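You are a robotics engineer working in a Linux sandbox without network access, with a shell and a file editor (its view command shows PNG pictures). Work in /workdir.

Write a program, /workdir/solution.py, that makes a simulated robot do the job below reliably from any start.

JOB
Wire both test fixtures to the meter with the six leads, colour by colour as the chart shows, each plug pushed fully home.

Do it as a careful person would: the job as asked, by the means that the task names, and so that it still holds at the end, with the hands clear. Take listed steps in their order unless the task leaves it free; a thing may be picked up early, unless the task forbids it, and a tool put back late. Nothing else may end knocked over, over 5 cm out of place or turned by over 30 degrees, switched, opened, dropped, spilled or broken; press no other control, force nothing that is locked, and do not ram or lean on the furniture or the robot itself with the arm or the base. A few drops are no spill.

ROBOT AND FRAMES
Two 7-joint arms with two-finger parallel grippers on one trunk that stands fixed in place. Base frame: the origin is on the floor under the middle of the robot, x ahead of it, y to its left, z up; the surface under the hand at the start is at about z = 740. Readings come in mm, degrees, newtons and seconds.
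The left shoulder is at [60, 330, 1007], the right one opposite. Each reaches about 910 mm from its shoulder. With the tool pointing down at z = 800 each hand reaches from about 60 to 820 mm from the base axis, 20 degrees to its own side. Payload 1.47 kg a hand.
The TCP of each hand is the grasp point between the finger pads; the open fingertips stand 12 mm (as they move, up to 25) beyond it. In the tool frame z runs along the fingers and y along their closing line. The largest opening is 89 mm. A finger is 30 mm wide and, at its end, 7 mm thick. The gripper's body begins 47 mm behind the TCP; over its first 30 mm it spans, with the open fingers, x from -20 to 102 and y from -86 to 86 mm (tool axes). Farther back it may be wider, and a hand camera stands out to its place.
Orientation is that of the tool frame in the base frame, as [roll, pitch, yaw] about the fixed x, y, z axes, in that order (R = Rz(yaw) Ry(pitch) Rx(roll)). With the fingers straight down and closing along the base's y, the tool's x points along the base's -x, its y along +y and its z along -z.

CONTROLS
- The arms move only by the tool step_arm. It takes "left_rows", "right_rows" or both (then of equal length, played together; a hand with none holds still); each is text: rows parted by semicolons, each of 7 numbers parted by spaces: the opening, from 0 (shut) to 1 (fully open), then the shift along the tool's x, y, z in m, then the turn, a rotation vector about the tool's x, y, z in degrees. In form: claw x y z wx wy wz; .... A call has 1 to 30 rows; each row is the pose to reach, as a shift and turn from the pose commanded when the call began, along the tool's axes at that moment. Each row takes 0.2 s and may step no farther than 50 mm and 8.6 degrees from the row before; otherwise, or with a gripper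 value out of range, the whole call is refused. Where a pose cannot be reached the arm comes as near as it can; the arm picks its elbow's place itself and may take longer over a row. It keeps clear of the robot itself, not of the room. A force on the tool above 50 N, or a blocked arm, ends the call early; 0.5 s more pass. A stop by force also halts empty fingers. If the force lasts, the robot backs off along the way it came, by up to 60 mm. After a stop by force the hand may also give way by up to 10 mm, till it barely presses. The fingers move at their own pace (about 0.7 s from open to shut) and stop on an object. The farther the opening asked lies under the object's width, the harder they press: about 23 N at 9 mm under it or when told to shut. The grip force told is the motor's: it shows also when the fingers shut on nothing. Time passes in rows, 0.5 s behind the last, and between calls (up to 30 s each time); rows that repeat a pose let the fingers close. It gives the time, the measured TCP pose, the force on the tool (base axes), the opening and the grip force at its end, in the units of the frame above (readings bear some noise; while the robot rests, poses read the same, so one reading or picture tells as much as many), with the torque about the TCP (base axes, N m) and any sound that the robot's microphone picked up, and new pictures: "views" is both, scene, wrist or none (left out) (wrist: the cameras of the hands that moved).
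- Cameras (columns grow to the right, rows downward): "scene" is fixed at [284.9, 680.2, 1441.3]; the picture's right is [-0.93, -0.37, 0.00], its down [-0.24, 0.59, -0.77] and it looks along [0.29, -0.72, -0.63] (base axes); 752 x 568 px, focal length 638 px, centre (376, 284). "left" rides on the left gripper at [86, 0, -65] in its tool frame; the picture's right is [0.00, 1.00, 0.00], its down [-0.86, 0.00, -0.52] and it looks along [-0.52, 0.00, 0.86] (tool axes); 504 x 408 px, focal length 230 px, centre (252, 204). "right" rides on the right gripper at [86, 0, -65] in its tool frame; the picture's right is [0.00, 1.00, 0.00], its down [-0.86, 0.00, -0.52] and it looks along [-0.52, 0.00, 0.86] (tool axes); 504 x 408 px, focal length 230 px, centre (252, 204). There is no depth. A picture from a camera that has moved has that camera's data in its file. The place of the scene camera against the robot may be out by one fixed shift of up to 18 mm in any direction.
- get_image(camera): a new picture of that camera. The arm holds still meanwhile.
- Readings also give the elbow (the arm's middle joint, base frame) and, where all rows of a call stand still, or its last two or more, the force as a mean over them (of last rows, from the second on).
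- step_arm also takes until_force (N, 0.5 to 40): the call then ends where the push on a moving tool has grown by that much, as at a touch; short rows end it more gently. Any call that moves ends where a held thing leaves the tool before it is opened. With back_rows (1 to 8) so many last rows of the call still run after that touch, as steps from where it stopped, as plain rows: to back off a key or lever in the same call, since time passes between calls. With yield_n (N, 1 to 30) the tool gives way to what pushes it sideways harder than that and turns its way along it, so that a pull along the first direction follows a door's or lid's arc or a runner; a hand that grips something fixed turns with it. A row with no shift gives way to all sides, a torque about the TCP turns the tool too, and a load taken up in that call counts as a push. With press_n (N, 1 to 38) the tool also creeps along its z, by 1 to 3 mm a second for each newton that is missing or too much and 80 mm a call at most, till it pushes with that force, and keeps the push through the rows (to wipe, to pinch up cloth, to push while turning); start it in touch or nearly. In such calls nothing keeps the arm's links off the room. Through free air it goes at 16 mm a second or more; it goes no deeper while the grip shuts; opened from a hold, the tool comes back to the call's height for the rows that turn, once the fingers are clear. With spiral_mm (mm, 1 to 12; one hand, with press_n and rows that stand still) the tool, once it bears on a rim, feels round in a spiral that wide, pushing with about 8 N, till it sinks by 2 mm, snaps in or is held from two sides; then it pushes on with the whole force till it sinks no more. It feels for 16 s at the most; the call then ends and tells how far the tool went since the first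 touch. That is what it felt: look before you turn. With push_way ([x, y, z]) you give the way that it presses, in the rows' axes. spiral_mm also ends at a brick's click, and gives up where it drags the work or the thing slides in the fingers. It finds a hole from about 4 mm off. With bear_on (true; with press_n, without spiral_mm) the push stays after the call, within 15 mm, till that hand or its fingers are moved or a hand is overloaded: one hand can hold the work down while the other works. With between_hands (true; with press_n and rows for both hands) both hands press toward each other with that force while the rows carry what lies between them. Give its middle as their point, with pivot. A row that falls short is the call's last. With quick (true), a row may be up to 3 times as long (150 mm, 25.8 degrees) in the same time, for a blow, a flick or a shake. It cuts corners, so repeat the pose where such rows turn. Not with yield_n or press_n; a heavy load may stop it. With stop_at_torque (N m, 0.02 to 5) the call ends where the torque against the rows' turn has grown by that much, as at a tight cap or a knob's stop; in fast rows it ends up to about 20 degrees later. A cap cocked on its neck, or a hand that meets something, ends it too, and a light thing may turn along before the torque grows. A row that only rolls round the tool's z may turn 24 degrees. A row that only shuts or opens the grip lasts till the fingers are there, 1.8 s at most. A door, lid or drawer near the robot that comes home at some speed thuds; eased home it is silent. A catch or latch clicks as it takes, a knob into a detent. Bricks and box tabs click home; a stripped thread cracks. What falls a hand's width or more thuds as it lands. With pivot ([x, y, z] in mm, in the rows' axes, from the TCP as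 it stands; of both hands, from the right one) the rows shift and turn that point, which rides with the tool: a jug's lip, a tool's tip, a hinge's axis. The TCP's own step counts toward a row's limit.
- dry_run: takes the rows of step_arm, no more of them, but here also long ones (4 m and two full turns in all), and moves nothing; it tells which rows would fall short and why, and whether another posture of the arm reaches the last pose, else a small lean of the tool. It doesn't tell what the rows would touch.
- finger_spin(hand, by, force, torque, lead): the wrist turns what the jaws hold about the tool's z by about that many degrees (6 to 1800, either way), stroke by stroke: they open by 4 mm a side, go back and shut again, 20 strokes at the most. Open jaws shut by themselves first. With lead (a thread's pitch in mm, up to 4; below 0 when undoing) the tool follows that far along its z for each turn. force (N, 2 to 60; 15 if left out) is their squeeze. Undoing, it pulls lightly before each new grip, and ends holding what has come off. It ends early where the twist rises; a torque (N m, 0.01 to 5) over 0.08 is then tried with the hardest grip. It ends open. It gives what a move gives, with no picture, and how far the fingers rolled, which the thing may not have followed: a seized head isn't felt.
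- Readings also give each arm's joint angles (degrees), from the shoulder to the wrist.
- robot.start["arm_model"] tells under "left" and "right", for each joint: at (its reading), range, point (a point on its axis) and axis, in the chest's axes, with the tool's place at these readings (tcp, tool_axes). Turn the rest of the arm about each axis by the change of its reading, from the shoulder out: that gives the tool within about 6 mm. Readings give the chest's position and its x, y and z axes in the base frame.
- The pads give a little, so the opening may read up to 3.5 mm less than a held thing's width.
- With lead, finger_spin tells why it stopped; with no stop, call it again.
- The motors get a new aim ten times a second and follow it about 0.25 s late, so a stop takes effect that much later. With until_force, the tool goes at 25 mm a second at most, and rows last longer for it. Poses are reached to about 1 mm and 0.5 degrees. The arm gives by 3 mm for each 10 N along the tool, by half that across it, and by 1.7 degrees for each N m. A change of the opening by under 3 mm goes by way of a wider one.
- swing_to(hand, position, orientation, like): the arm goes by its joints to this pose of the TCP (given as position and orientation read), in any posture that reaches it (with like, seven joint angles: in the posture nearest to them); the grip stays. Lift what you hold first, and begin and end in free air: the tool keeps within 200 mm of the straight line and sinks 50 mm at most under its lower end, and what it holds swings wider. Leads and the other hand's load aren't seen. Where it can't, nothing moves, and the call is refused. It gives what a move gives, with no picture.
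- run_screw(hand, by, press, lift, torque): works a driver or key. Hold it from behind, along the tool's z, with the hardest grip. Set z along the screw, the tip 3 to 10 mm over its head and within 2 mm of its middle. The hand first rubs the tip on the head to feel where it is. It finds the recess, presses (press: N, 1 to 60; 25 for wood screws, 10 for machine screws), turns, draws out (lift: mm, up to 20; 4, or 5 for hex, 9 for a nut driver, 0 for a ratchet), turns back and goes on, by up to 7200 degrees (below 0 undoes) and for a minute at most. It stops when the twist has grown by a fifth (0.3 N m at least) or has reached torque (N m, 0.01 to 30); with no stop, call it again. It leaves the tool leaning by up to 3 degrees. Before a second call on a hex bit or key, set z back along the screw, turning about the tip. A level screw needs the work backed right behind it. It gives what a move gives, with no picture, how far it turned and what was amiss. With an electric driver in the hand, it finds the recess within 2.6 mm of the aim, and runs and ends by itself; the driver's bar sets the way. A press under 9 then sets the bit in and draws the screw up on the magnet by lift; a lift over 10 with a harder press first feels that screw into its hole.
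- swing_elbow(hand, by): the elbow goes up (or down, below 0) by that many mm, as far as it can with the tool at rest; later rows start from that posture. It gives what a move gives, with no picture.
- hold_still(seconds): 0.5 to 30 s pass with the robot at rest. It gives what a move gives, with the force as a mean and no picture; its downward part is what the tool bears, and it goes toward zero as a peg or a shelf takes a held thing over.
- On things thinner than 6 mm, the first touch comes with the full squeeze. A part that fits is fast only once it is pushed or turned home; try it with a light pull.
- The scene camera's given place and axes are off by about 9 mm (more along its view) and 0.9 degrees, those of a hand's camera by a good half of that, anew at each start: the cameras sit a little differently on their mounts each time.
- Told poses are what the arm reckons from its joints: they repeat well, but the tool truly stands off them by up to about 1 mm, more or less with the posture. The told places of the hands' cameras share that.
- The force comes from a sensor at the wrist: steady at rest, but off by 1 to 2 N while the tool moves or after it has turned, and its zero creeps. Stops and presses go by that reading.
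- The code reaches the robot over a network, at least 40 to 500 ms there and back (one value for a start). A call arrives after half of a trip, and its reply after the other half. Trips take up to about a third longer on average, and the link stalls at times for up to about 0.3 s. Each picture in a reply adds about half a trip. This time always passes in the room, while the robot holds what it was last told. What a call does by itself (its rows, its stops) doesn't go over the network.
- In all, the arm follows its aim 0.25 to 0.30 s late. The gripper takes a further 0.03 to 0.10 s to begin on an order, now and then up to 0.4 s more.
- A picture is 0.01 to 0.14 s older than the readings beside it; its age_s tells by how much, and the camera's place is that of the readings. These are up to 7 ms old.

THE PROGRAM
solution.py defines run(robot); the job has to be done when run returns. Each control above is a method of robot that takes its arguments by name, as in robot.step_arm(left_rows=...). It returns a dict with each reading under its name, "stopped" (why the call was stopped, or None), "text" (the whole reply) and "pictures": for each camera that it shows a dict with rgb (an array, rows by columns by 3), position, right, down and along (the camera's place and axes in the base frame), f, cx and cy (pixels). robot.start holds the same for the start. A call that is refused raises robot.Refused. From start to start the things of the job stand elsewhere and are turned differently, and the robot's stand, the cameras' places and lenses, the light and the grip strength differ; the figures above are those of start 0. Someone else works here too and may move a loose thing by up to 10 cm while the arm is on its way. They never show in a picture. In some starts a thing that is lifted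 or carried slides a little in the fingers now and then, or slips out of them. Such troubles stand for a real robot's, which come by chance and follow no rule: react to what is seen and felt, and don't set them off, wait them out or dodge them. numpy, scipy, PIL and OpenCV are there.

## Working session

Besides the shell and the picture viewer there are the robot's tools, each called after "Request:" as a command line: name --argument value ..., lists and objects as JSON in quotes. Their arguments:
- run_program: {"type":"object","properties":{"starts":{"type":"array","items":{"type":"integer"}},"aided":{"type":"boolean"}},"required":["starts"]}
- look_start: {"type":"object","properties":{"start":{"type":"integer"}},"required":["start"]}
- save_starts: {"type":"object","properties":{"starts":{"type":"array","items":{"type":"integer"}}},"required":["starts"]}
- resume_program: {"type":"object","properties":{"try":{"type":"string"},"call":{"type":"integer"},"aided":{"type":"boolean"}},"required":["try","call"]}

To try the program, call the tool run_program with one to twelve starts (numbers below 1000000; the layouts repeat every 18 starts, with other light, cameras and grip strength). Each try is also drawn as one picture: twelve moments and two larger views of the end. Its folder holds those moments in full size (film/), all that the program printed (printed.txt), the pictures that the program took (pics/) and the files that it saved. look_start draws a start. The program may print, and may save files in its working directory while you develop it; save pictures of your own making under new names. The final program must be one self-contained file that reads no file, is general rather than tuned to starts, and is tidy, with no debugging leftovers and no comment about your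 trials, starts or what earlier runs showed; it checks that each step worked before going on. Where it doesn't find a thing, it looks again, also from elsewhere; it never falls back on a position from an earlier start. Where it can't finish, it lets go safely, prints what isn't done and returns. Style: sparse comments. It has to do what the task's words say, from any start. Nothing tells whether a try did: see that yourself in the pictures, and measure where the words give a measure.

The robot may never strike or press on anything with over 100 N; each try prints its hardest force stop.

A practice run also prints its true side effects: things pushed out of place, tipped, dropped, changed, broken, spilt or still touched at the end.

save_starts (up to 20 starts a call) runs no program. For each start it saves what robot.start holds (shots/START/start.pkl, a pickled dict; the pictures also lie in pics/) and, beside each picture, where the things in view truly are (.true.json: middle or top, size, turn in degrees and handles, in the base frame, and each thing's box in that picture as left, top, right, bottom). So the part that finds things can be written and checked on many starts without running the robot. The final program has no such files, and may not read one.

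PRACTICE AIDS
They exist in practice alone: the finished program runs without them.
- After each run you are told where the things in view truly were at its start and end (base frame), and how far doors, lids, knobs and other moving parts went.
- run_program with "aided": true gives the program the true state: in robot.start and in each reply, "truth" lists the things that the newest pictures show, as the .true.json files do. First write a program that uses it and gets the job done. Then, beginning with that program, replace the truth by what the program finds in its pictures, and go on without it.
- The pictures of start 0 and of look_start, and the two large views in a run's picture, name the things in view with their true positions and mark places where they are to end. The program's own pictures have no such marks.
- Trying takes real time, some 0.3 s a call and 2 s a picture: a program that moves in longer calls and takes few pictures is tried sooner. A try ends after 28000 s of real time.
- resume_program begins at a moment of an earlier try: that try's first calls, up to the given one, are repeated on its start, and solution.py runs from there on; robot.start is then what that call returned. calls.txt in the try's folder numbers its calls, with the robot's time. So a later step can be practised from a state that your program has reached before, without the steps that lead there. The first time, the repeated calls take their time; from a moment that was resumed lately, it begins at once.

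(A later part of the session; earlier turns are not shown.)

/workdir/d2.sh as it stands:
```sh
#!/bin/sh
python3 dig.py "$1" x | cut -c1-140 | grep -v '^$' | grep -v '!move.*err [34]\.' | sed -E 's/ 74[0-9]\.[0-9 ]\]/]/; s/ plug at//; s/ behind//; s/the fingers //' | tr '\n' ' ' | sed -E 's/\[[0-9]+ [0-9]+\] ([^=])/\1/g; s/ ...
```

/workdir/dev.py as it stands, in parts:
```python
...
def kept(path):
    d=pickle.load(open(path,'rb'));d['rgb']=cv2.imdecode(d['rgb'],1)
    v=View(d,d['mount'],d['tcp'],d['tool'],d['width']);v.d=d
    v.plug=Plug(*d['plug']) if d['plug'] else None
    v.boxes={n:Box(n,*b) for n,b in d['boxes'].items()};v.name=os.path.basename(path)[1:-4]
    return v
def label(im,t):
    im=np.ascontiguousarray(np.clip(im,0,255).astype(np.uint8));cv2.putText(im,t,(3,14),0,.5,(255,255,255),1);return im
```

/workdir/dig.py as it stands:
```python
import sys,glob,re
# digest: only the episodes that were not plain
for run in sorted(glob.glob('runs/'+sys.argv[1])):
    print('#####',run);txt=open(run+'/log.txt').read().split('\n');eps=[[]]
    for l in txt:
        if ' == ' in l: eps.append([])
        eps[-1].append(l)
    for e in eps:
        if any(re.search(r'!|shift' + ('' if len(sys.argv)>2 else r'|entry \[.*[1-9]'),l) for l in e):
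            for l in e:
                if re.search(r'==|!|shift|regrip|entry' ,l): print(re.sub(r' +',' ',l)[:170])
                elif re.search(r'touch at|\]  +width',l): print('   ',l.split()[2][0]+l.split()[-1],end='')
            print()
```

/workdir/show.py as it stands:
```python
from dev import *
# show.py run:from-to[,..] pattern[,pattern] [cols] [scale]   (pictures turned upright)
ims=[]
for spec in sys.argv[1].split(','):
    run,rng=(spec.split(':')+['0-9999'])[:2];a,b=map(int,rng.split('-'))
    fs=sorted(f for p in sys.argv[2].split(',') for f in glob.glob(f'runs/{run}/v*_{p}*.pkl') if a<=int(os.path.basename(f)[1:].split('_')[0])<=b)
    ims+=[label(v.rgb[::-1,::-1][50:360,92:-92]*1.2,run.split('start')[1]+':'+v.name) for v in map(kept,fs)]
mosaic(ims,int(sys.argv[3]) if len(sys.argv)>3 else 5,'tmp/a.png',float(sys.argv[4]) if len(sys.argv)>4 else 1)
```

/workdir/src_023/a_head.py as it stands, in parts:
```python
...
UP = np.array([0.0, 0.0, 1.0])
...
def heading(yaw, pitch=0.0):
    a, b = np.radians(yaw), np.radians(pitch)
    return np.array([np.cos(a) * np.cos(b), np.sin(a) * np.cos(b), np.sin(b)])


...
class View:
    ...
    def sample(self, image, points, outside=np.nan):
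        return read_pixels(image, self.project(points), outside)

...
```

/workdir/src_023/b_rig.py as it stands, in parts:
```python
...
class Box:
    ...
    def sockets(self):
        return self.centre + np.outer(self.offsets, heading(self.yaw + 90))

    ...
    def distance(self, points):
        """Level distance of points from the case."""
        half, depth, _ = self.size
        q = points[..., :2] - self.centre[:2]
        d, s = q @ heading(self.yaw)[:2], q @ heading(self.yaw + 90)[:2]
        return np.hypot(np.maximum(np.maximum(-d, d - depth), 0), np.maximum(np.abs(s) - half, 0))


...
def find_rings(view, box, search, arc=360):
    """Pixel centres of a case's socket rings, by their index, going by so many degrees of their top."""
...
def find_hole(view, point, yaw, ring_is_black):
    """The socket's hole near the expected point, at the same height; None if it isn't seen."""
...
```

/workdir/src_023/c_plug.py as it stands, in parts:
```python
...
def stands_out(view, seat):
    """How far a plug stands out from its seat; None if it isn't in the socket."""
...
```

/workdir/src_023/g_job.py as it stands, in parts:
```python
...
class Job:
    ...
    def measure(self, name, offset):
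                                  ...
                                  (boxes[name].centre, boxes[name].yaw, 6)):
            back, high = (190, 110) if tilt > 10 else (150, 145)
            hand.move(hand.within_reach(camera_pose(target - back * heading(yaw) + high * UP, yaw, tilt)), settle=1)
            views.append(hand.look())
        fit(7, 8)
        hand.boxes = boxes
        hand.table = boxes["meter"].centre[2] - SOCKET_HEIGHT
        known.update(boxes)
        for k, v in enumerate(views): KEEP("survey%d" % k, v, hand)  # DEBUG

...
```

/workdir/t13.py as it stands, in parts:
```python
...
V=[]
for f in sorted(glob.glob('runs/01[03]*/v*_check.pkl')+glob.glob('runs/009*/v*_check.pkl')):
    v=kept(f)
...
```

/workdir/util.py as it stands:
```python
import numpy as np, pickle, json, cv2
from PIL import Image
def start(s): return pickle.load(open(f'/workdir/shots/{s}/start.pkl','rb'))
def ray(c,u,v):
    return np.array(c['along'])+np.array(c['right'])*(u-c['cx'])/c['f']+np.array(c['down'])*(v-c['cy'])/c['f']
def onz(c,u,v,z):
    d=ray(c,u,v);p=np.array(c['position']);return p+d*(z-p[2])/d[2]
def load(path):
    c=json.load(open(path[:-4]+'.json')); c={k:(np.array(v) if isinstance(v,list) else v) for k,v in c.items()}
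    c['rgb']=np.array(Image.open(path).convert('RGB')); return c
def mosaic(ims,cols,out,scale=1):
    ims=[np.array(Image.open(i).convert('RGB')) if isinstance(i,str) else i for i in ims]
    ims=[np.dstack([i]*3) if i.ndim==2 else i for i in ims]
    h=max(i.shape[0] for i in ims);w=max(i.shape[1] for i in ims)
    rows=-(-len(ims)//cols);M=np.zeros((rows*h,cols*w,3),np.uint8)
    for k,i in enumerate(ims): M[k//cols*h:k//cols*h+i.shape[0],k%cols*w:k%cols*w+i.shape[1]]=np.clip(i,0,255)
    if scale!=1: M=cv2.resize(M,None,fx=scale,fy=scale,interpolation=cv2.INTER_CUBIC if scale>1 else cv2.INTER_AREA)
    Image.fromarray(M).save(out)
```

View /workdir/tmp/a.png

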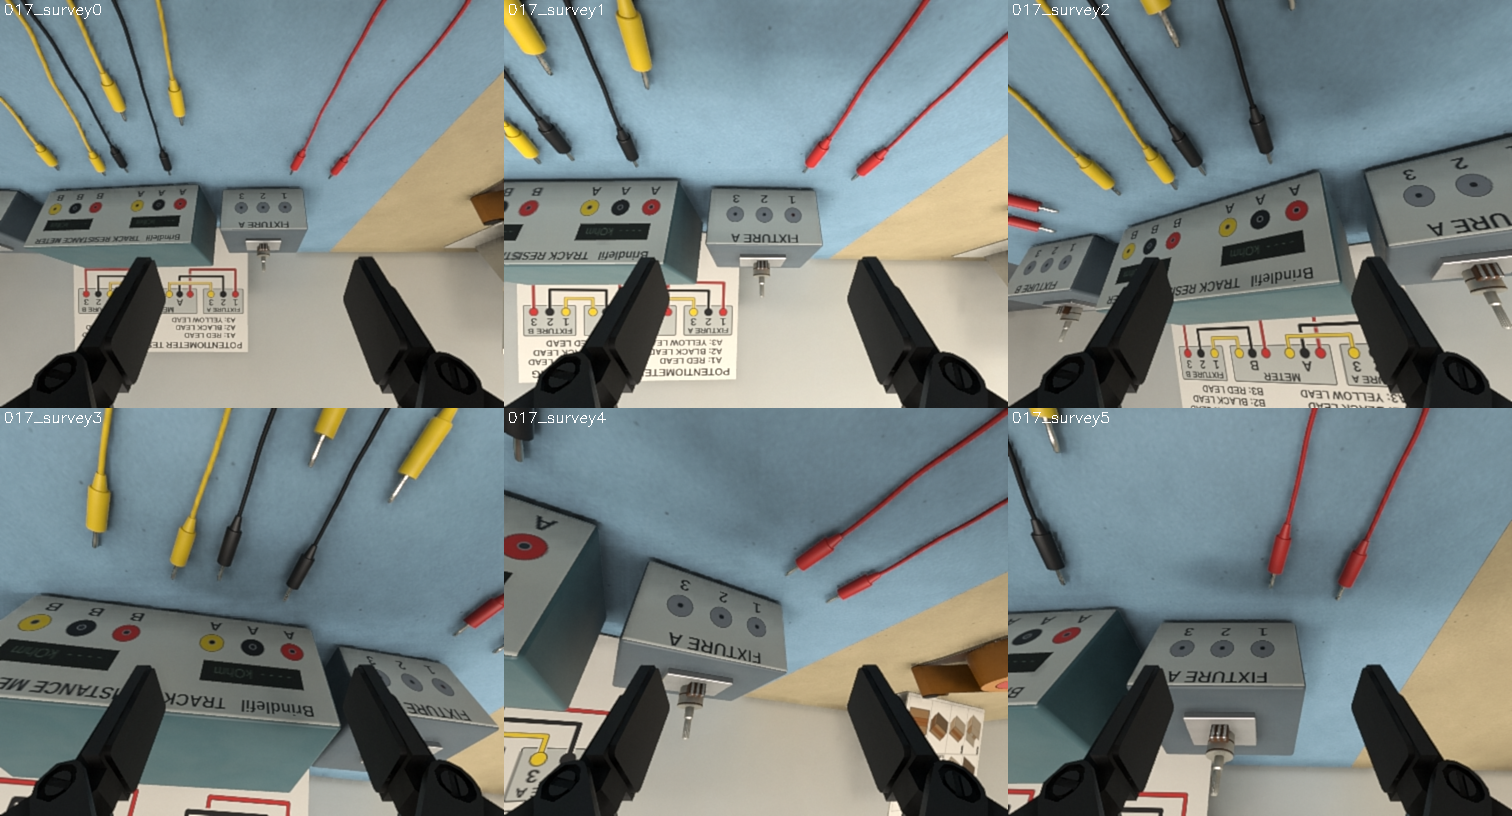

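```bash
cd /workdir && grep -H "panel 0.[34]" runs/02[13]*/log.txt runs/016*/log.txt; cat > t21.py <<'E'
from dev import *
ims=[]
for r in sorted(glob.glob('runs/02[13]*')+glob.glob('runs/016*')):
    for f in sorted(glob.glob(r+'/v*_survey1.pkl')):
        v=kept(f); n='A' if v.d['side']=='left' else 'B'; b=v.boxes[n]
        s=np.arange(-80,80.1,1.);h=np.arange(50,-50,-1.)
        im=v.sample(v.rgb,b.centre-s[None,:,None]*heading(b.yaw+90)+h[:,None,None]*UP,0.)
        ims.append(label(im*1.3,r.split('start')[1]+n))
mosaic(ims,8,'tmp/a.png',1.1)
E
python3 t21.py
```

```text
runs/021_start40/log.txt:[254 467] panel 0.43
runs/023_start64/log.txt:[9 18] panel 0.39
runs/023_start64/log.txt:[437 779] panel 0.36
runs/023_start64/log.txt:[624 1133] panel 0.39
runs/016_start1001/log.txt:[538 1093] panel 0.49
runs/016_start46/log.txt:[8 18] panel 0.48
```

View /workdir/tmp/a.png

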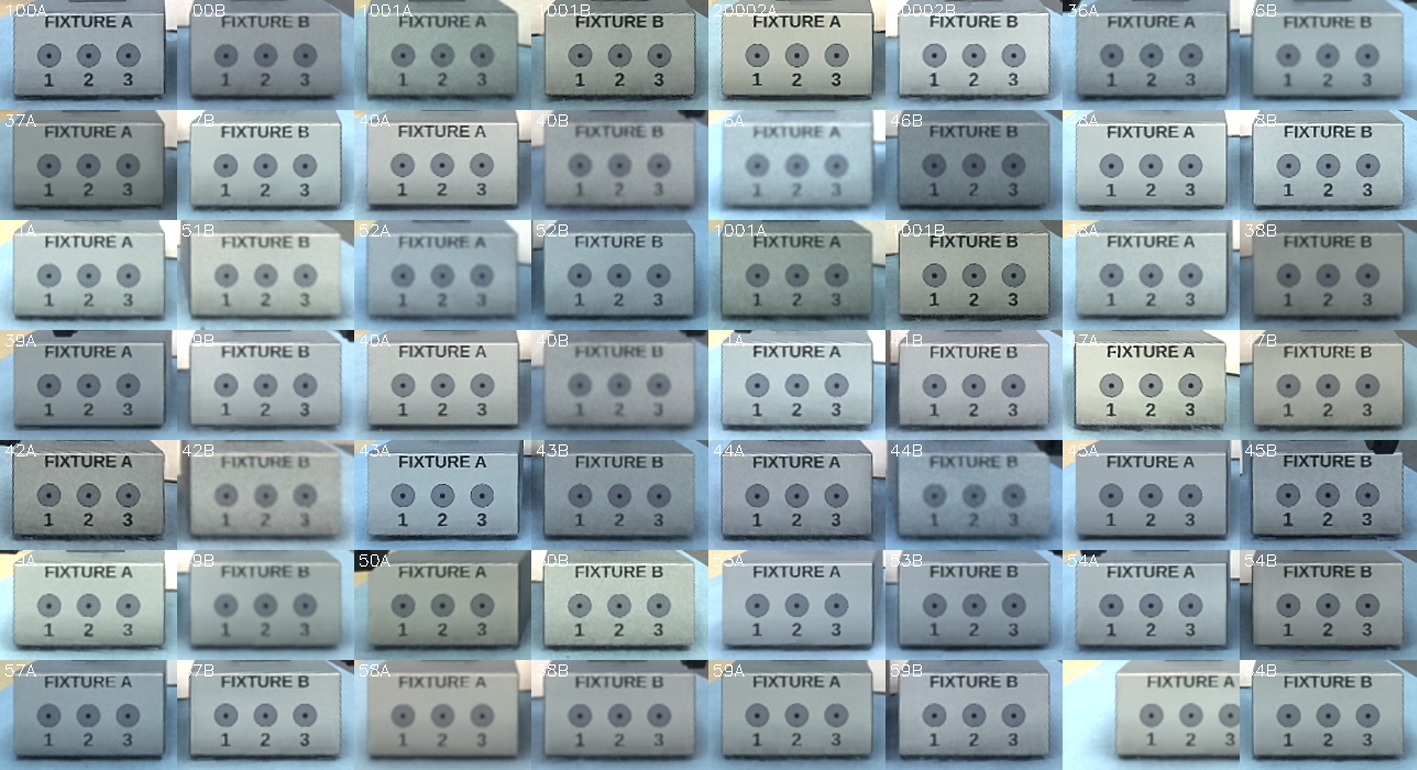

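```bash
cd /workdir && cat > t22.py <<'E'
from dev import *
from collections import Counter
C1=Counter();C2=Counter();C3=Counter()
for r in sorted(glob.glob('runs/02[13]*')+glob.glob('runs/016*')):
    for f in sorted(glob.glob(r+'/v*_survey1.pkl')):
        vs=[kept(f.replace('survey1','survey%d'%k)) for k in range(6)]
        n='A' if vs[0].d['side']=='left' else 'B'
        for nm in (n,'meter'):
            b=vs[0].boxes[nm]
            R=[find_rings(v,b,7) for v in vs]
            C1[nm=='meter',min(sum(k in x for x in R[:2]) for k in range(len(b.offsets)))]+=1
            C2[nm=='meter',min(sum(k in x for x in R) for k in range(len(b.offsets)))]+=1
    for f in sorted(glob.glob(r+'/v*_check.pkl')):
        v=kept(f); p=v.d['extra'][1][1]
        b=min(v.boxes.values(),key=lambda b:np.linalg.norm(b.sockets()-p,axis=1).min())
        R=find_rings(v,b,9,216)
        C3[b.is_meter,len(R)]+=1
        if len(R)<3: print(f,b.name,list(R))
for C in (C1,C2,C3): print(sorted(C.items()))
E
python3 t22.py; grep -n "" runs/023_start59/log.txt | sed -n '/\[12[0-9] /,/\[16[0-9] /p' | cut -c1-330 | head -40
```

```text
runs/016_start100/v346_check.pkl A [0, 2]
runs/016_start1001/v237_check.pkl A [0, 2]
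runs/016_start1001/v339_check.pkl A [0, 2]
runs/016_start1001/v362_check.pkl A [0, 2]
runs/016_start1001/v392_check.pkl A [0, 2]
runs/016_start1001/v503_check.pkl A [0, 2]
runs/016_start1001/v510_check.pkl B [1, 2]
runs/016_start1001/v538_check.pkl A [2]
runs/016_start1001/v594_check.pkl A [0, 2]
runs/016_start1001/v656_check.pkl A [0, 2]
runs/016_start1001/v770_check.pkl A [0, 2]
runs/016_start1001/v772_check.pkl A [0, 2]
runs/016_start1001/v813_check.pkl A [0, 2]
runs/016_start1001/v851_check.pkl A [0, 2]
runs/016_start1001/v878_check.pkl A [0, 2]
runs/016_start20002/v198_check.pkl B [0, 2]
runs/016_start20002/v213_check.pkl B [0, 2]
runs/016_start20002/v251_check.pkl B [0, 2]
runs/016_start20002/v453_check.pkl A [0, 2]
runs/016_start20002/v460_check.pkl B [0, 2]
runs/016_start37/v277_check.pkl A [0, 2]
runs/016_start40/v236_check.pkl B [0, 2]
runs/016_start40/v522_check.pkl B [0, 2]
runs/016_start40/v548_check.pkl A [0, 2]
runs/016_start40/v662_check.pkl B [0, 2]
runs/016_start48/v279_check.pkl A [0, 2]
runs/016_start48/v285_check.pkl B [0, 2]
runs/016_start51/v288_check.pkl A [0, 2]
runs/016_start51/v295_check.pkl B [0, 2]
runs/021_start1001/v273_check.pkl A [0, 2]
runs/021_start38/v275_check.pkl A [0, 2]
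runs/021_start39/v244_check.pkl A [0, 2]
runs/021_start40/v177_check.pkl B [0, 2]
runs/021_start40/v204_check.pkl B [0, 2]
runs/021_start40/v254_check.pkl B [0]
runs/021_start40/v413_check.pkl B [0, 2]
runs/023_start42/v290_check.pkl A [0, 2]
runs/023_start43/v287_check.pkl B [0, 2]
runs/023_start44/v466_check.pkl A [0, 2]
runs/023_start44/v501_check.pkl A [0, 2]
runs/023_start45/v126_check.pkl B [1, 2]
runs/023_start45/v305_check.pkl B [0, 2]
runs/023_start49/v295_check.pkl B [0, 2]
runs/023_start54/v313_check.pkl A [0, 2]
runs/023_start54/v337_check.pkl A [0, 2]
runs/023_start58/v182_check.pkl B [0, 2]
runs/023_start58/v201_check.pkl B [0, 2]
runs/023_start59/v147_check.pkl B [0, 2]
runs/023_start59/v320_check.pkl A [0, 2]
runs/023_start64/v362_check.pkl A [1, 2]
runs/023_start64/v383_check.pkl A [1, 2]
runs/023_start64/v412_check.pkl A [1, 2]
runs/023_start64/v414_check.pkl A [1, 2]
runs/023_start64/v437_check.pkl A [2]
runs/023_start64/v458_check.pkl A [1, 2]
runs/023_start64/v477_check.pkl A [1, 2]
runs/023_start64/v496_check.pkl A [1, 2]
runs/023_start64/v527_check.pkl A [1, 2]
runs/023_start64/v546_check.pkl A [1, 2]
runs/023_start64/v550_check.pkl A [1, 2]
runs/023_start64/v577_check.pkl A [1, 2]
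runs/023_start64/v606_check.pkl A [1, 2]
runs/023_start64/v608_check.pkl A [1, 2]
runs/023_start64/v622_check.pkl A [1, 2]
runs/023_start64/v624_check.pkl A [2]
runs/023_start64/v893_check.pkl A [1, 2]
[((False, 0), 1), ((False, 1), 2), ((False, 2), 53), ((True, 1), 50), ((True, 2), 6)]
[((False, 0), 1), ((False, 4), 13), ((False, 5), 42), ((True, 2), 13), ((True, 3), 41), ((True, 4), 2)]
[((False, 1), 4), ((False, 2), 62), ((False, 3), 125), ((True, 4), 38), ((True, 5), 104), ((True, 6), 46)]
88:[121 201]     grip [ 546.2 -410.6  768. ] yaw 5.3 pitch 0.0 score 0.80 
89:[124 213]     carried [ 685.9 -314.5  781. ] yaw -8.6 pitch 0.4 score 0.00 
90:[124 213]     slide 0.4 -0.3 width 12.8
91:[124 213]       hole score 0.92
92:[126 217]     probe [11.5 -1.3  0.5] [-2.3  1.1  0. ] tilt 6 [-0.6 -0.2  0. ] lean 0
93:[127 219]     push [-17.3   3.1  -2.7] [ 1.1  1.8 -1.8] snap
94:[128 219]       stands black score 0.49 out -1.5
95:[128 219]     pushed out -1.5000000000000304
96:[132 224]   seen b(604,-76,20|0.96) b(580,-17,20|0.84) b(579,-302,-15|0.72)
97:[132 224]   links [ 0.  0. 89.]
98:[132 224]   plan b-302>m4:0.17
99:[132 224] == black plug at meter B [ 579.  -302.   746.4] -15.0
100:[134 227]     hover [ 585.9 -303.6  746.4] yaw -13.8 pitch 0.0 score 0.70 
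101:[134 227]     right tilt 6 skew 0 room -1.0 entry [  0. -21.]
102:[138 235]     touch at 4.8
103:[139 237]     width 2.9
104:[140 238]     !move right [ 550.8 -316.6  755.2] -14 6 err 25.2 -0.0 [-0.3  0.4  0.3] stopped in row 4 (right hand): the force on the tool passed its limit at 50 N (the readings are from after the stop); the commanded pose is now the measured one [-61.7, 54.1, 71.2, 119.6, -69.9, 55.2, -118.5]
105:[140 238]     !SETBACK the fingers did not close on the plug
106:[147 252]     box B [ 0.3 -0.   0. ] -0.2
107:[147 252]       stands yellow score 0.66 out -0.5
108:[147 252]       stands black score 0.51 out -1.0
109:[147 252]       stands red score 0.53 out 0.0
110:[149 254]     box meter [-0.   0.2 -0. ] 0.0
111:[149 254]       stands red score 0.50 out 0.0
112:[149 254]       stands black score 0.06 out -3.0
113:[149 254]       stands yellow score 0.64 out 0.0
114:[151 257]   seen b(602,-77,20|0.97) b(582,-16,20|0.89) b(586,-317,-20|0.75)
115:[151 257]   links [ 0.  0. 90.]
116:[151 257]   plan b-317>m4:0.73
117:[151 257] == black plug at meter B [ 586.  -317.   746.4] -20.0
118:[151 257]     shift: right hold 100 behind, skew 0 tilt 1 room 22.7, by [-55.  -95.3   0. ] yaw -137 turn 0
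119:[155 270]     touch at 1.0
120:[157 272]     width 2.4
121:[166 294]     box B [ 0.2 -0.   0. ] -0.1
```

```bash
cd /workdir && ls runs/023_start59 | grep -v pkl; ./d2.sh '023_start44' 260 | tail -24; grep -n "plan\|seen" runs/023_start44/log.txt | tail -52 | cut -c1-170 | head -36
```

```text
calls.txt
film
film.png
joints.txt
log.txt
pics
printed.txt
solution.py

# runs/023_start44 
[114] red meter B [ 543.8 -248.2] 40.0 right tilt 6 skew -12 room -1.0 entry [-0. 6.] t0.2 w12.8!SETBACK the plug sits badly in the fingers 
[138] red meter B [ 553. -236.] 35.0 shift: right hold 80, skew 0 tilt 1 room 0.9, by [-56.3 32.5 0. ] yaw -132 turn 0 t-0.4 w3.2!jerk after 56 [ 2.6 -1.1 0.3] !jerk after 1 [ 3.6 -1.4 0.6] 
[287] red meter A [588. 151.2] 80.0 shift: left hold 115, skew -24 tilt 1 room -1.0, by [-93.6 16.5 0. ] yaw 42 turn 0 t1.5 w2.5!jerk after 1 [ 3.3 -1.4 -1.3] !jerk after 1 [ 3.4 -1.4 -1.3] !box A [ 0.5 -1.3 0. ] 0.8 
[310] red meter A [604. 145.2] 75.0 shift: left hold 225, skew 0 tilt 1 room -1.0, by [-153.2 128.6 0. ] yaw -23 turn 0 t7.4!SETBACK came down on something 
[325] red meter A [604. 148.] 70.0 shift: left hold 145, skew 0 tilt 1 room -1.0, by [-152.6 26.9 0. ] yaw 53 turn 0 t5.3!SETBACK came down on something 
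[340] red meter A [605.8 149.8] 70.0 shift: left hold 190, skew 0 tilt 1 room -1.0, by [-95.3 -55. 0. ] yaw 37 turn 0 t4.9!SETBACK came down on something 
[377] red meter A [603. 149.] 60.0 shift: left hold 90, skew -24 tilt 1 room -1.0, by [-107.2 90. 0. ] yaw 38 turn 0 t1.4 w2.8!jerk after 3 [ 3.3 -0.9 -1.3] !jerk after 3 [ 4.2 -0.9 -1.4] 
[402] red meter A [618.8 133.8] 55.0 shift: left hold 140, skew 0 tilt 1 room -1.0, by [-164.7 138.2 0. ] yaw 66 turn 0 t4.7!SETBACK came down on something 
[419] red meter A [619. 134.] 50.0 shift: left hold 90, skew 0 tilt 1 room -1.0, by [-80.3 95.8 0. ] yaw 54 turn 0 t1.3 w2.5!jerk after 6 [ 4.4 -1. -1.7] !jerk after 2 [ 5.4 -0.5 -2.5] 
[440] red meter A [610. 126.] 55.0 shift: left hold 170, skew 0 tilt 1 room -1.0, by [-32.5 -89.3 0. ] yaw 64 turn 0 t5.0!SETBACK came down on something 
[453] red meter A [610. 125.2] 55.0 shift: left hold 135, skew 0 tilt 1 room -1.0, by [-128.6 153.2 0. ] yaw 63 turn 0 t4.9!SETBACK came down on something 
[480] red meter A [609. 123.2] 55.0 shift: right hold 205, skew 0 tilt 1 room -1.0, by [ 51.4 -61.3 0. ] yaw 18 turn 0 t-0.2 w2.5!snagged [ 548.3 -106.3 887.6] [ 1.1 3.4 -2.2] 
[505] red meter A [595. 65.5] 110.0 shift: left hold 150, skew -24 tilt 14 room 11.6, by [-140. 0. 0.] yaw 27 turn 0 t4.5!SETBACK came down on something 
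[518] red meter A [599. 68.2] 105.0 shift: left hold 180, skew 0 tilt 14 room 1.1, by [-130.2 109.3 0. ] yaw 42 turn 0 t1.7 w1.2!jerk after 155 [ 2.9 -0.5 0.4] !jerk after 3 [ 3.8 -0.8 0.6] 
[539] red meter A [589. 89.2] 20.0 shift: left hold 45, skew 0 tilt 1 room -0.8, by [-45.7 1.6 0. ] yaw 31 turn 9 t1.4 w2.5 

178:[222 385]   seen r(547,201,25|0.96) r(572,143,25|0.91)
179:[222 385]   seen y(478,-26,-25|0.99) y(505,32,-20|0.98)
180:[222 385]   seen b(561,-90,-20|0.99)
182:[222 385]   plan y-26>m2:0.84 r201>A0:1.21 y32>A2:1.78 y32>m2:2.09
196:[242 421]   seen r(545,200,35|0.95) r(572,141,35|0.88)
197:[242 421]   seen y(525,43,-10|0.98)
199:[242 421]   seen b(561,-90,-20|1.00)
201:[242 421]   plan y43>A2:0.60 r200>A0:1.22 b-90>A1:1.60 r141>m0:2.01
217:[263 455]   seen r(541,194,65|0.98)
218:[263 455]   seen b(562,-90,-20|1.00)
220:[265 458]   seen r(588,151,80|0.96) r(540,192,65|0.95)
221:[265 458]   plan b-90>A1:2.18 r192>A0:2.64 r151>m0:3.26 r151>A0:3.32
235:[285 493]   seen r(540,194,65|0.98)
236:[287 495]   seen r(588,151,80|0.96) r(540,192,65|0.96)
237:[287 495]   plan r151>m0:1.89 r192>A0:2.27 r151>A0:2.95 r192>m0:3.86
252:[308 531]   seen r(541,194,65|0.97)
253:[310 533]   seen r(604,145,75|0.98) r(541,194,65|0.96)
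254:[310 533]   plan r145>m0:1.88 r194>A0:2.51 r145>A0:2.94 r194>m0:4.91
267:[323 560]   seen r(540,192,70|0.95)
268:[325 563]   seen r(604,148,70|0.97) r(541,193,65|0.93)
269:[325 563]   plan r148>m0:1.86 r193>A0:2.51 r148>A0:2.92 r193>m0:4.92
282:[338 593]   seen r(541,192,70|0.95)
283:[340 595]   seen r(606,150,70|0.97) r(540,190,70|0.94)
284:[340 595]   plan r150>m0:1.84 r190>A0:2.76 r150>A0:2.92 r190>m0:4.93
297:[353 624]   seen r(541,192,70|0.97)
298:[355 626]   seen r(606,151,70|0.98) r(541,191,70|0.94)
299:[355 626]   plan r151>m0:1.84 r191>A0:2.77 r151>A0:2.92 r191>m0:4.93
313:[375 661]   seen 
314:[377 663]   seen r(603,149,60|0.97)
316:[377 663]   plan r149>m0:1.61
331:[398 699]   seen r(612,122,55|0.62)
333:[400 702]   seen 
334:[402 704]   seen r(619,134,55|0.95)
336:[402 704]   plan r134>m0:1.54
349:[415 734]   seen r(612,124,50|0.69)
351:[417 737]   seen 
```

```bash
cd /workdir && cat top.py; python3 top.py 023_start44:230-560 over 5 0.75 200
```

```text
from dev import *
# top.py run:from-to[,run:from-to] pattern[,pattern] [cols] [scale] [half width]
ims=[];H=int(sys.argv[5]) if len(sys.argv)>5 else 220
for spec in sys.argv[1].split(','):
    run,rng=(spec.split(':')+['0-9999'])[:2];a,b=map(int,rng.split('-'))
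    fs=sorted(f for p in sys.argv[2].split(',') for f in glob.glob(f'runs/{run}/v*_{p}*.pkl') if a<=int(os.path.basename(f)[1:].split('_')[0])<=b)
    for v in map(kept,fs):
        m=v.boxes['meter'].centre
        y,x=np.meshgrid(v.position[1]+np.arange(H,-H,-1.),m[0]+np.arange(50,-300,-1.))
        ims.append(label(v.sample(balanced(v),np.dstack([x,y,0*x+746]),0)*1.2,run.split('start')[1]+':'+v.name))
mosaic(ims,int(sys.argv[3]) if len(sys.argv)>3 else 4,'tmp/a.png',float(sys.argv[4]) if len(sys.argv)>4 else .8)
```

View /workdir/tmp/a.png

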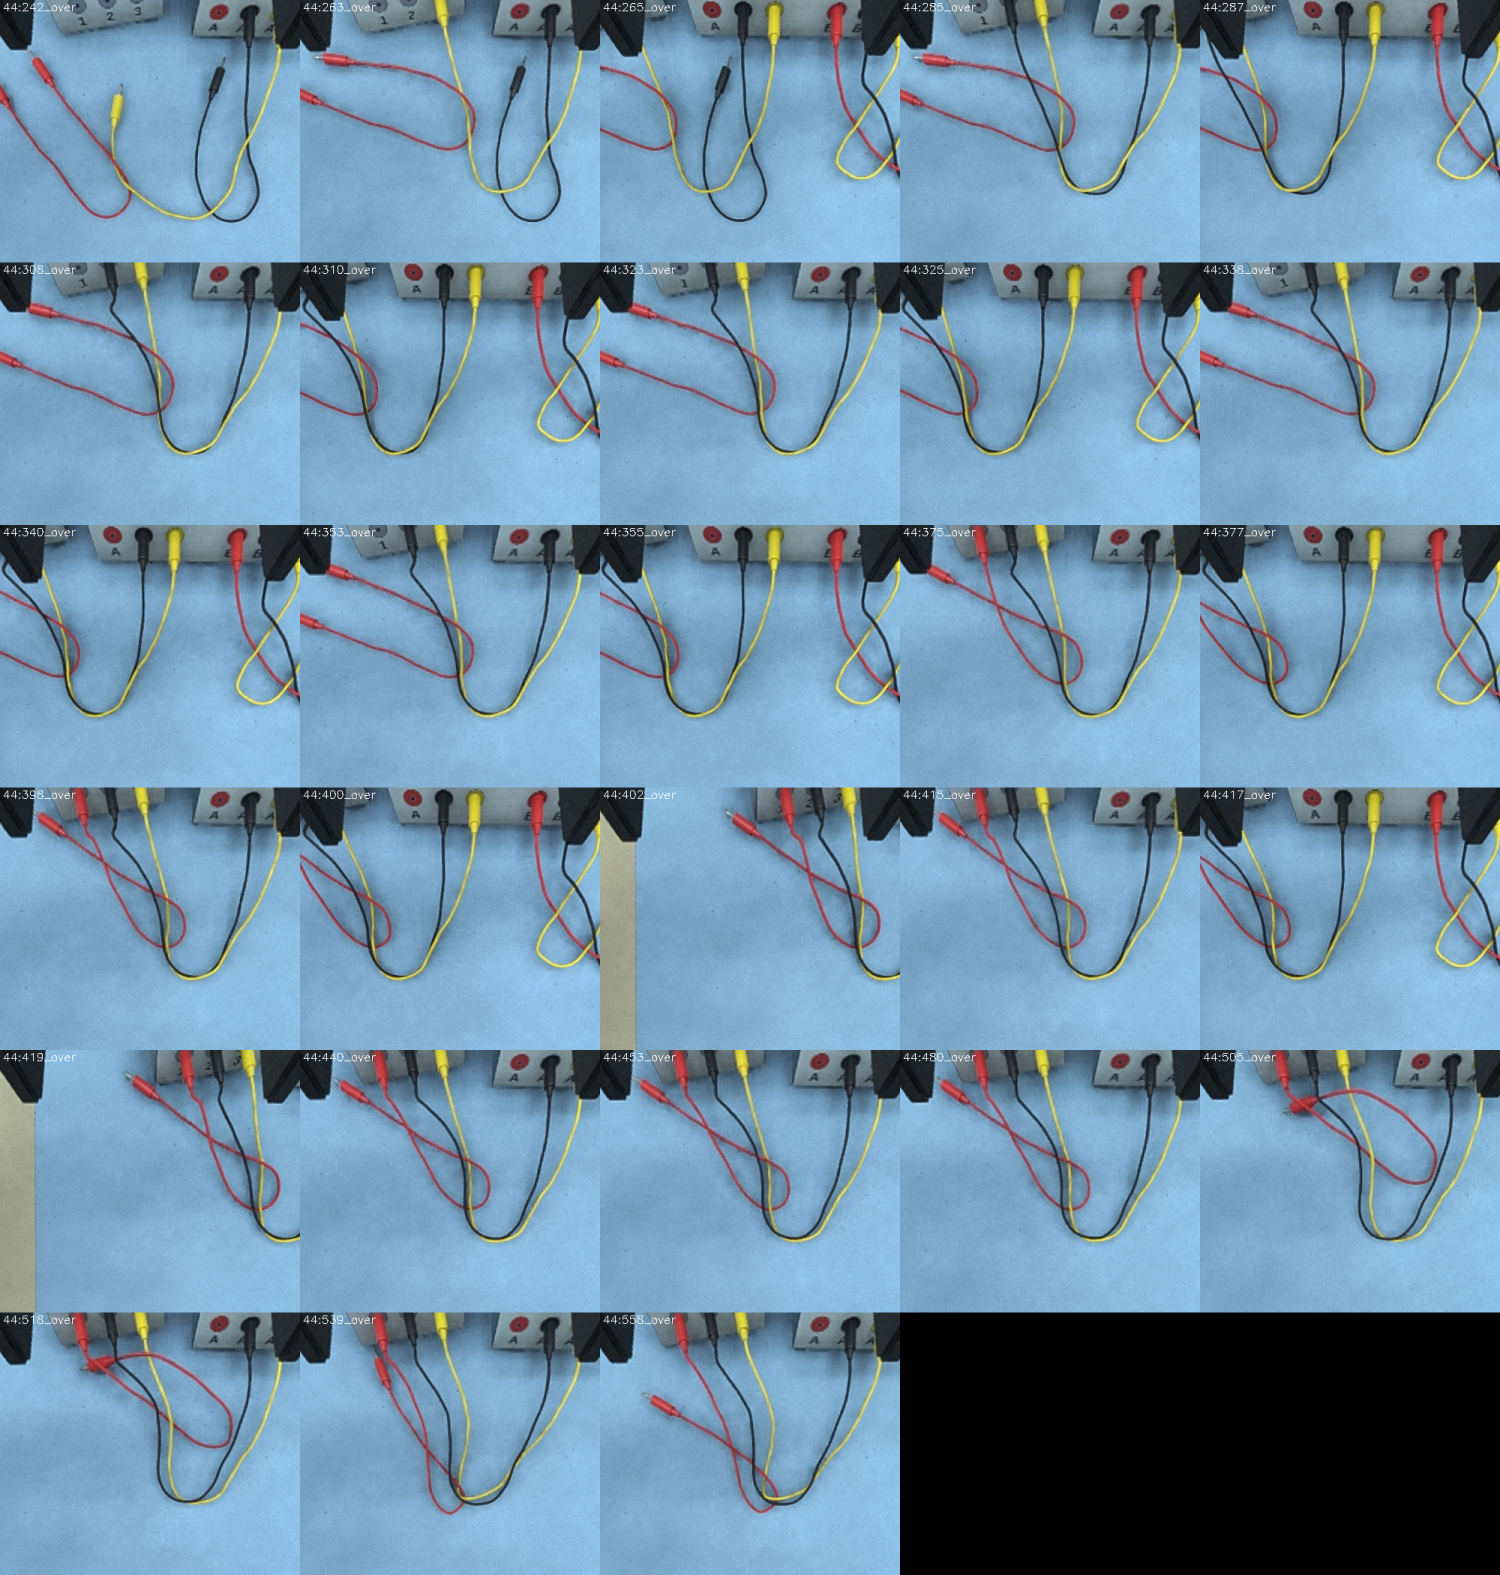

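```bash
cd /workdir && grep -B16 -A8 "push again" runs/023_start50/log.txt | cut -c1-200; grep -h "hole score" runs/02[13]_start{3,4,5,1}*/log.txt runs/016*/log.txt | awk '{print $NF}' | sort -n | head -40 | tr '\n' ' '; echo; grep -H " push \[" runs/02[13]*/log.txt runs/016*/log.txt | grep -v snap | cut -c1-150
```

```text
[269 463]   plan r299>m0:1.02 b26>m1:1.65 b89>m1:1.86 b89>A1:2.03
[269 463] == red plug at meter A [647. 299. 747.] 60.0
[271 468]     hover [650.  304.6 747. ] yaw 56.1 pitch 0.0 score 0.78 
[271 468]     left tilt 6 skew -12 room -1.0 entry [6. 6.]
[275 474]     touch at 1.0
[278 478]     touch at 0.8
[280 480]     width 12.3
[283 482]     grip [632.1 295.5 769.2] yaw 44.0 pitch 0.0 score 0.70 
[286 494]     carried [663.9 126.7 782.3] yaw 4.5 pitch -0.0 score 0.00 
[286 494]     !slide 4.0 0.5 width 12.3
[286 494]       hole score 0.88
[288 498]     !probe [7.7 0.  0.3] [-0.6  0.  -0.4] tilt 6 [-1.3 -0.2  0. ] lean 0
[289 500]     push [-31.9  -4.3  -1.9] [-2.1  0.  -0.4] 
[290 500]       stands red score 0.27 out 8.5
[290 500]     pushed out 8.500000000000009
[291 500]       stands red score 0.28 out 8.5
[295 505]     !push again [-21.9  -2.4  -2.2] [0.2 0.2 0. ] 
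[299 510]     box A [0.5 0.3 0. ] 0.3
[299 510]       stands red score 0.47 out -0.5
[299 510]       stands black score 0.02 out -3.0
[299 510]       stands yellow score 0.62 out -1.0
[301 512]     box meter [ 0.5 -0.2 -0. ] 0.3
[301 512]       stands red score -0.00 out -1.0
[301 512]       stands black score 0.03 out -2.5
[301 512]       stands yellow score 0.64 out -0.5
0.38 0.66 0.69 0.69 0.81 0.83 0.85 0.85 0.85 0.86 0.86 0.86 0.86 0.87 0.87 0.87 0.88 0.88 0.88 0.88 0.88 0.88 0.88 0.88 0.88 0.88 0.89 0.89 0.89 0.89 0.89 0.89 0.89 0.89 0.89 0.89 0.89 0.89 0.89 0.89 
runs/023_start50/log.txt:[289 500]     push [-31.9  -4.3  -1.9] [-2.1  0.  -0.4] 
runs/023_start64/log.txt:[350 627]     push [-16.7   1.   -2.4] [ 0.  -0.2 -0.5] 
runs/023_start64/log.txt:[402 726]     push [-16.7  -1.7  -2.8] [-0.8  0.  -0.3] 
runs/023_start64/log.txt:[515 931]     push [-16.5   1.2  -1.7] [-0.1 -0.1  0. ] 
runs/023_start64/log.txt:[596 1095]     push [-16.2  -1.5  -2.1] [-1.   0.3  0.3] 
runs/023_start64/log.txt:[613 1116]     push [-13.6  -0.4  -3. ] [-0.1  0.   0.2] 
runs/016_start100/log.txt:[216 453]     push [-27.6  -1.3  -1. ] [-1.  -0.6 -1.5] 
runs/016_start1001/log.txt:[760 1601]     push [-29.5 -12.4   0.3] [-2.  -2.1  1.1] 
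runs/016_start40/log.txt:[529 1051]     push [-12.2   2.3  -2.9] [-2.4 -0.2  0.3] 
runs/016_start40/log.txt:[623 1255]     push [-11.7   2.4  -3.4] [-1.3  0.6 -0.2] 
runs/016_start40/log.txt:[646 1311]     push [-12.8   2.   -4. ] [-1.6  0.2  0.4] 
runs/016_start40/log.txt:[669 1367]     push [-12.3   1.6  -4.2] [-2.5  0.3  0.6] 
```

```bash
cd /workdir && python3 show.py 023_start50:270-304 hover,grip,near,pushed,check,over 4 1.1
```

```text
(no output)
```

View /workdir/tmp/a.png

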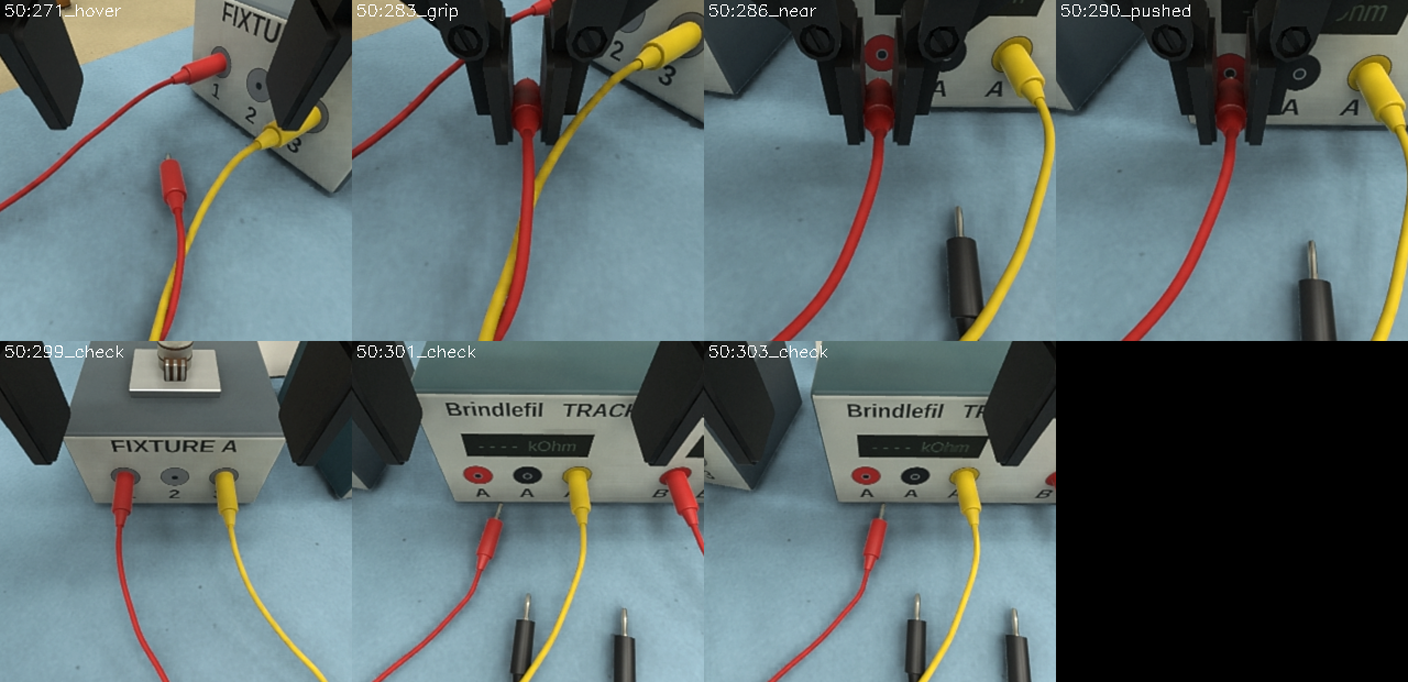

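```bash
cd /workdir && cat > t23.py <<'E'
from dev import *
import dev
out=[]
dev.LOG=lambda s:out.append(s)
S=[]
for f in sorted(glob.glob('runs/02[23]*/v*_pushed.pkl')):
    v=kept(f);p=v.plug
    out.clear();find_hole(v,p.shoulder,p.yaw,p.colour=='black' and v.boxes['meter'].distance(p.shoulder)<3);o=stands_out(v,p)
    S.append((float(out[0].split()[-1]),f[5:],o))
for s in sorted(S)[::-1][:12]:print(s)
print([s for s in S if s[2] is None or s[2]>2])
E
python3 t23.py; grep -h "probe" runs/02[13]*/log.txt runs/016*/log.txt | sed -E 's/.*probe \[ *//' | awk '{printf "%.0f\n", sqrt($1*$1+$2*$2)}' | sort -n | uniq -c | tr '\n' ' '
```

```text
(0.83, '023_start57/v337_pushed.pkl', np.float64(0.0))
(0.82, '023_start64/v049_pushed.pkl', np.float64(0.5000000000000063))
(0.82, '023_start50/v265_pushed.pkl', np.float64(0.5000000000000255))
(0.82, '023_start42/v088_pushed.pkl', np.float64(0.0))
(0.81, '023_start64/v351_pushed.pkl', None)
(0.8, '023_start64/v516_pushed.pkl', None)
(0.79, '023_start42/v068_pushed.pkl', np.float64(0.5000000000000508))
(0.78, '023_start45/v295_pushed.pkl', np.float64(0.9999999999999725))
(0.74, '023_start57/v134_pushed.pkl', np.float64(0.49999999999994976))
(0.73, '023_start50/v200_pushed.pkl', np.float64(1.000000000000051))
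(0.72, '023_start64/v597_pushed.pkl', np.float64(-0.9999999999999671))
(0.72, '023_start58/v353_pushed.pkl', np.float64(-0.499999999999991))
[(0.71, '023_start50/v290_pushed.pkl', np.float64(8.500000000000009)), (0.81, '023_start64/v351_pushed.pkl', None), (0.8, '023_start64/v516_pushed.pkl', None), (0.58, '023_start64/v614_pushed.pkl', None)]
      4 1       9 2       3 3       3 5       2 7       1 8       1 9      11 10     216 11     110 12       1 13 
```

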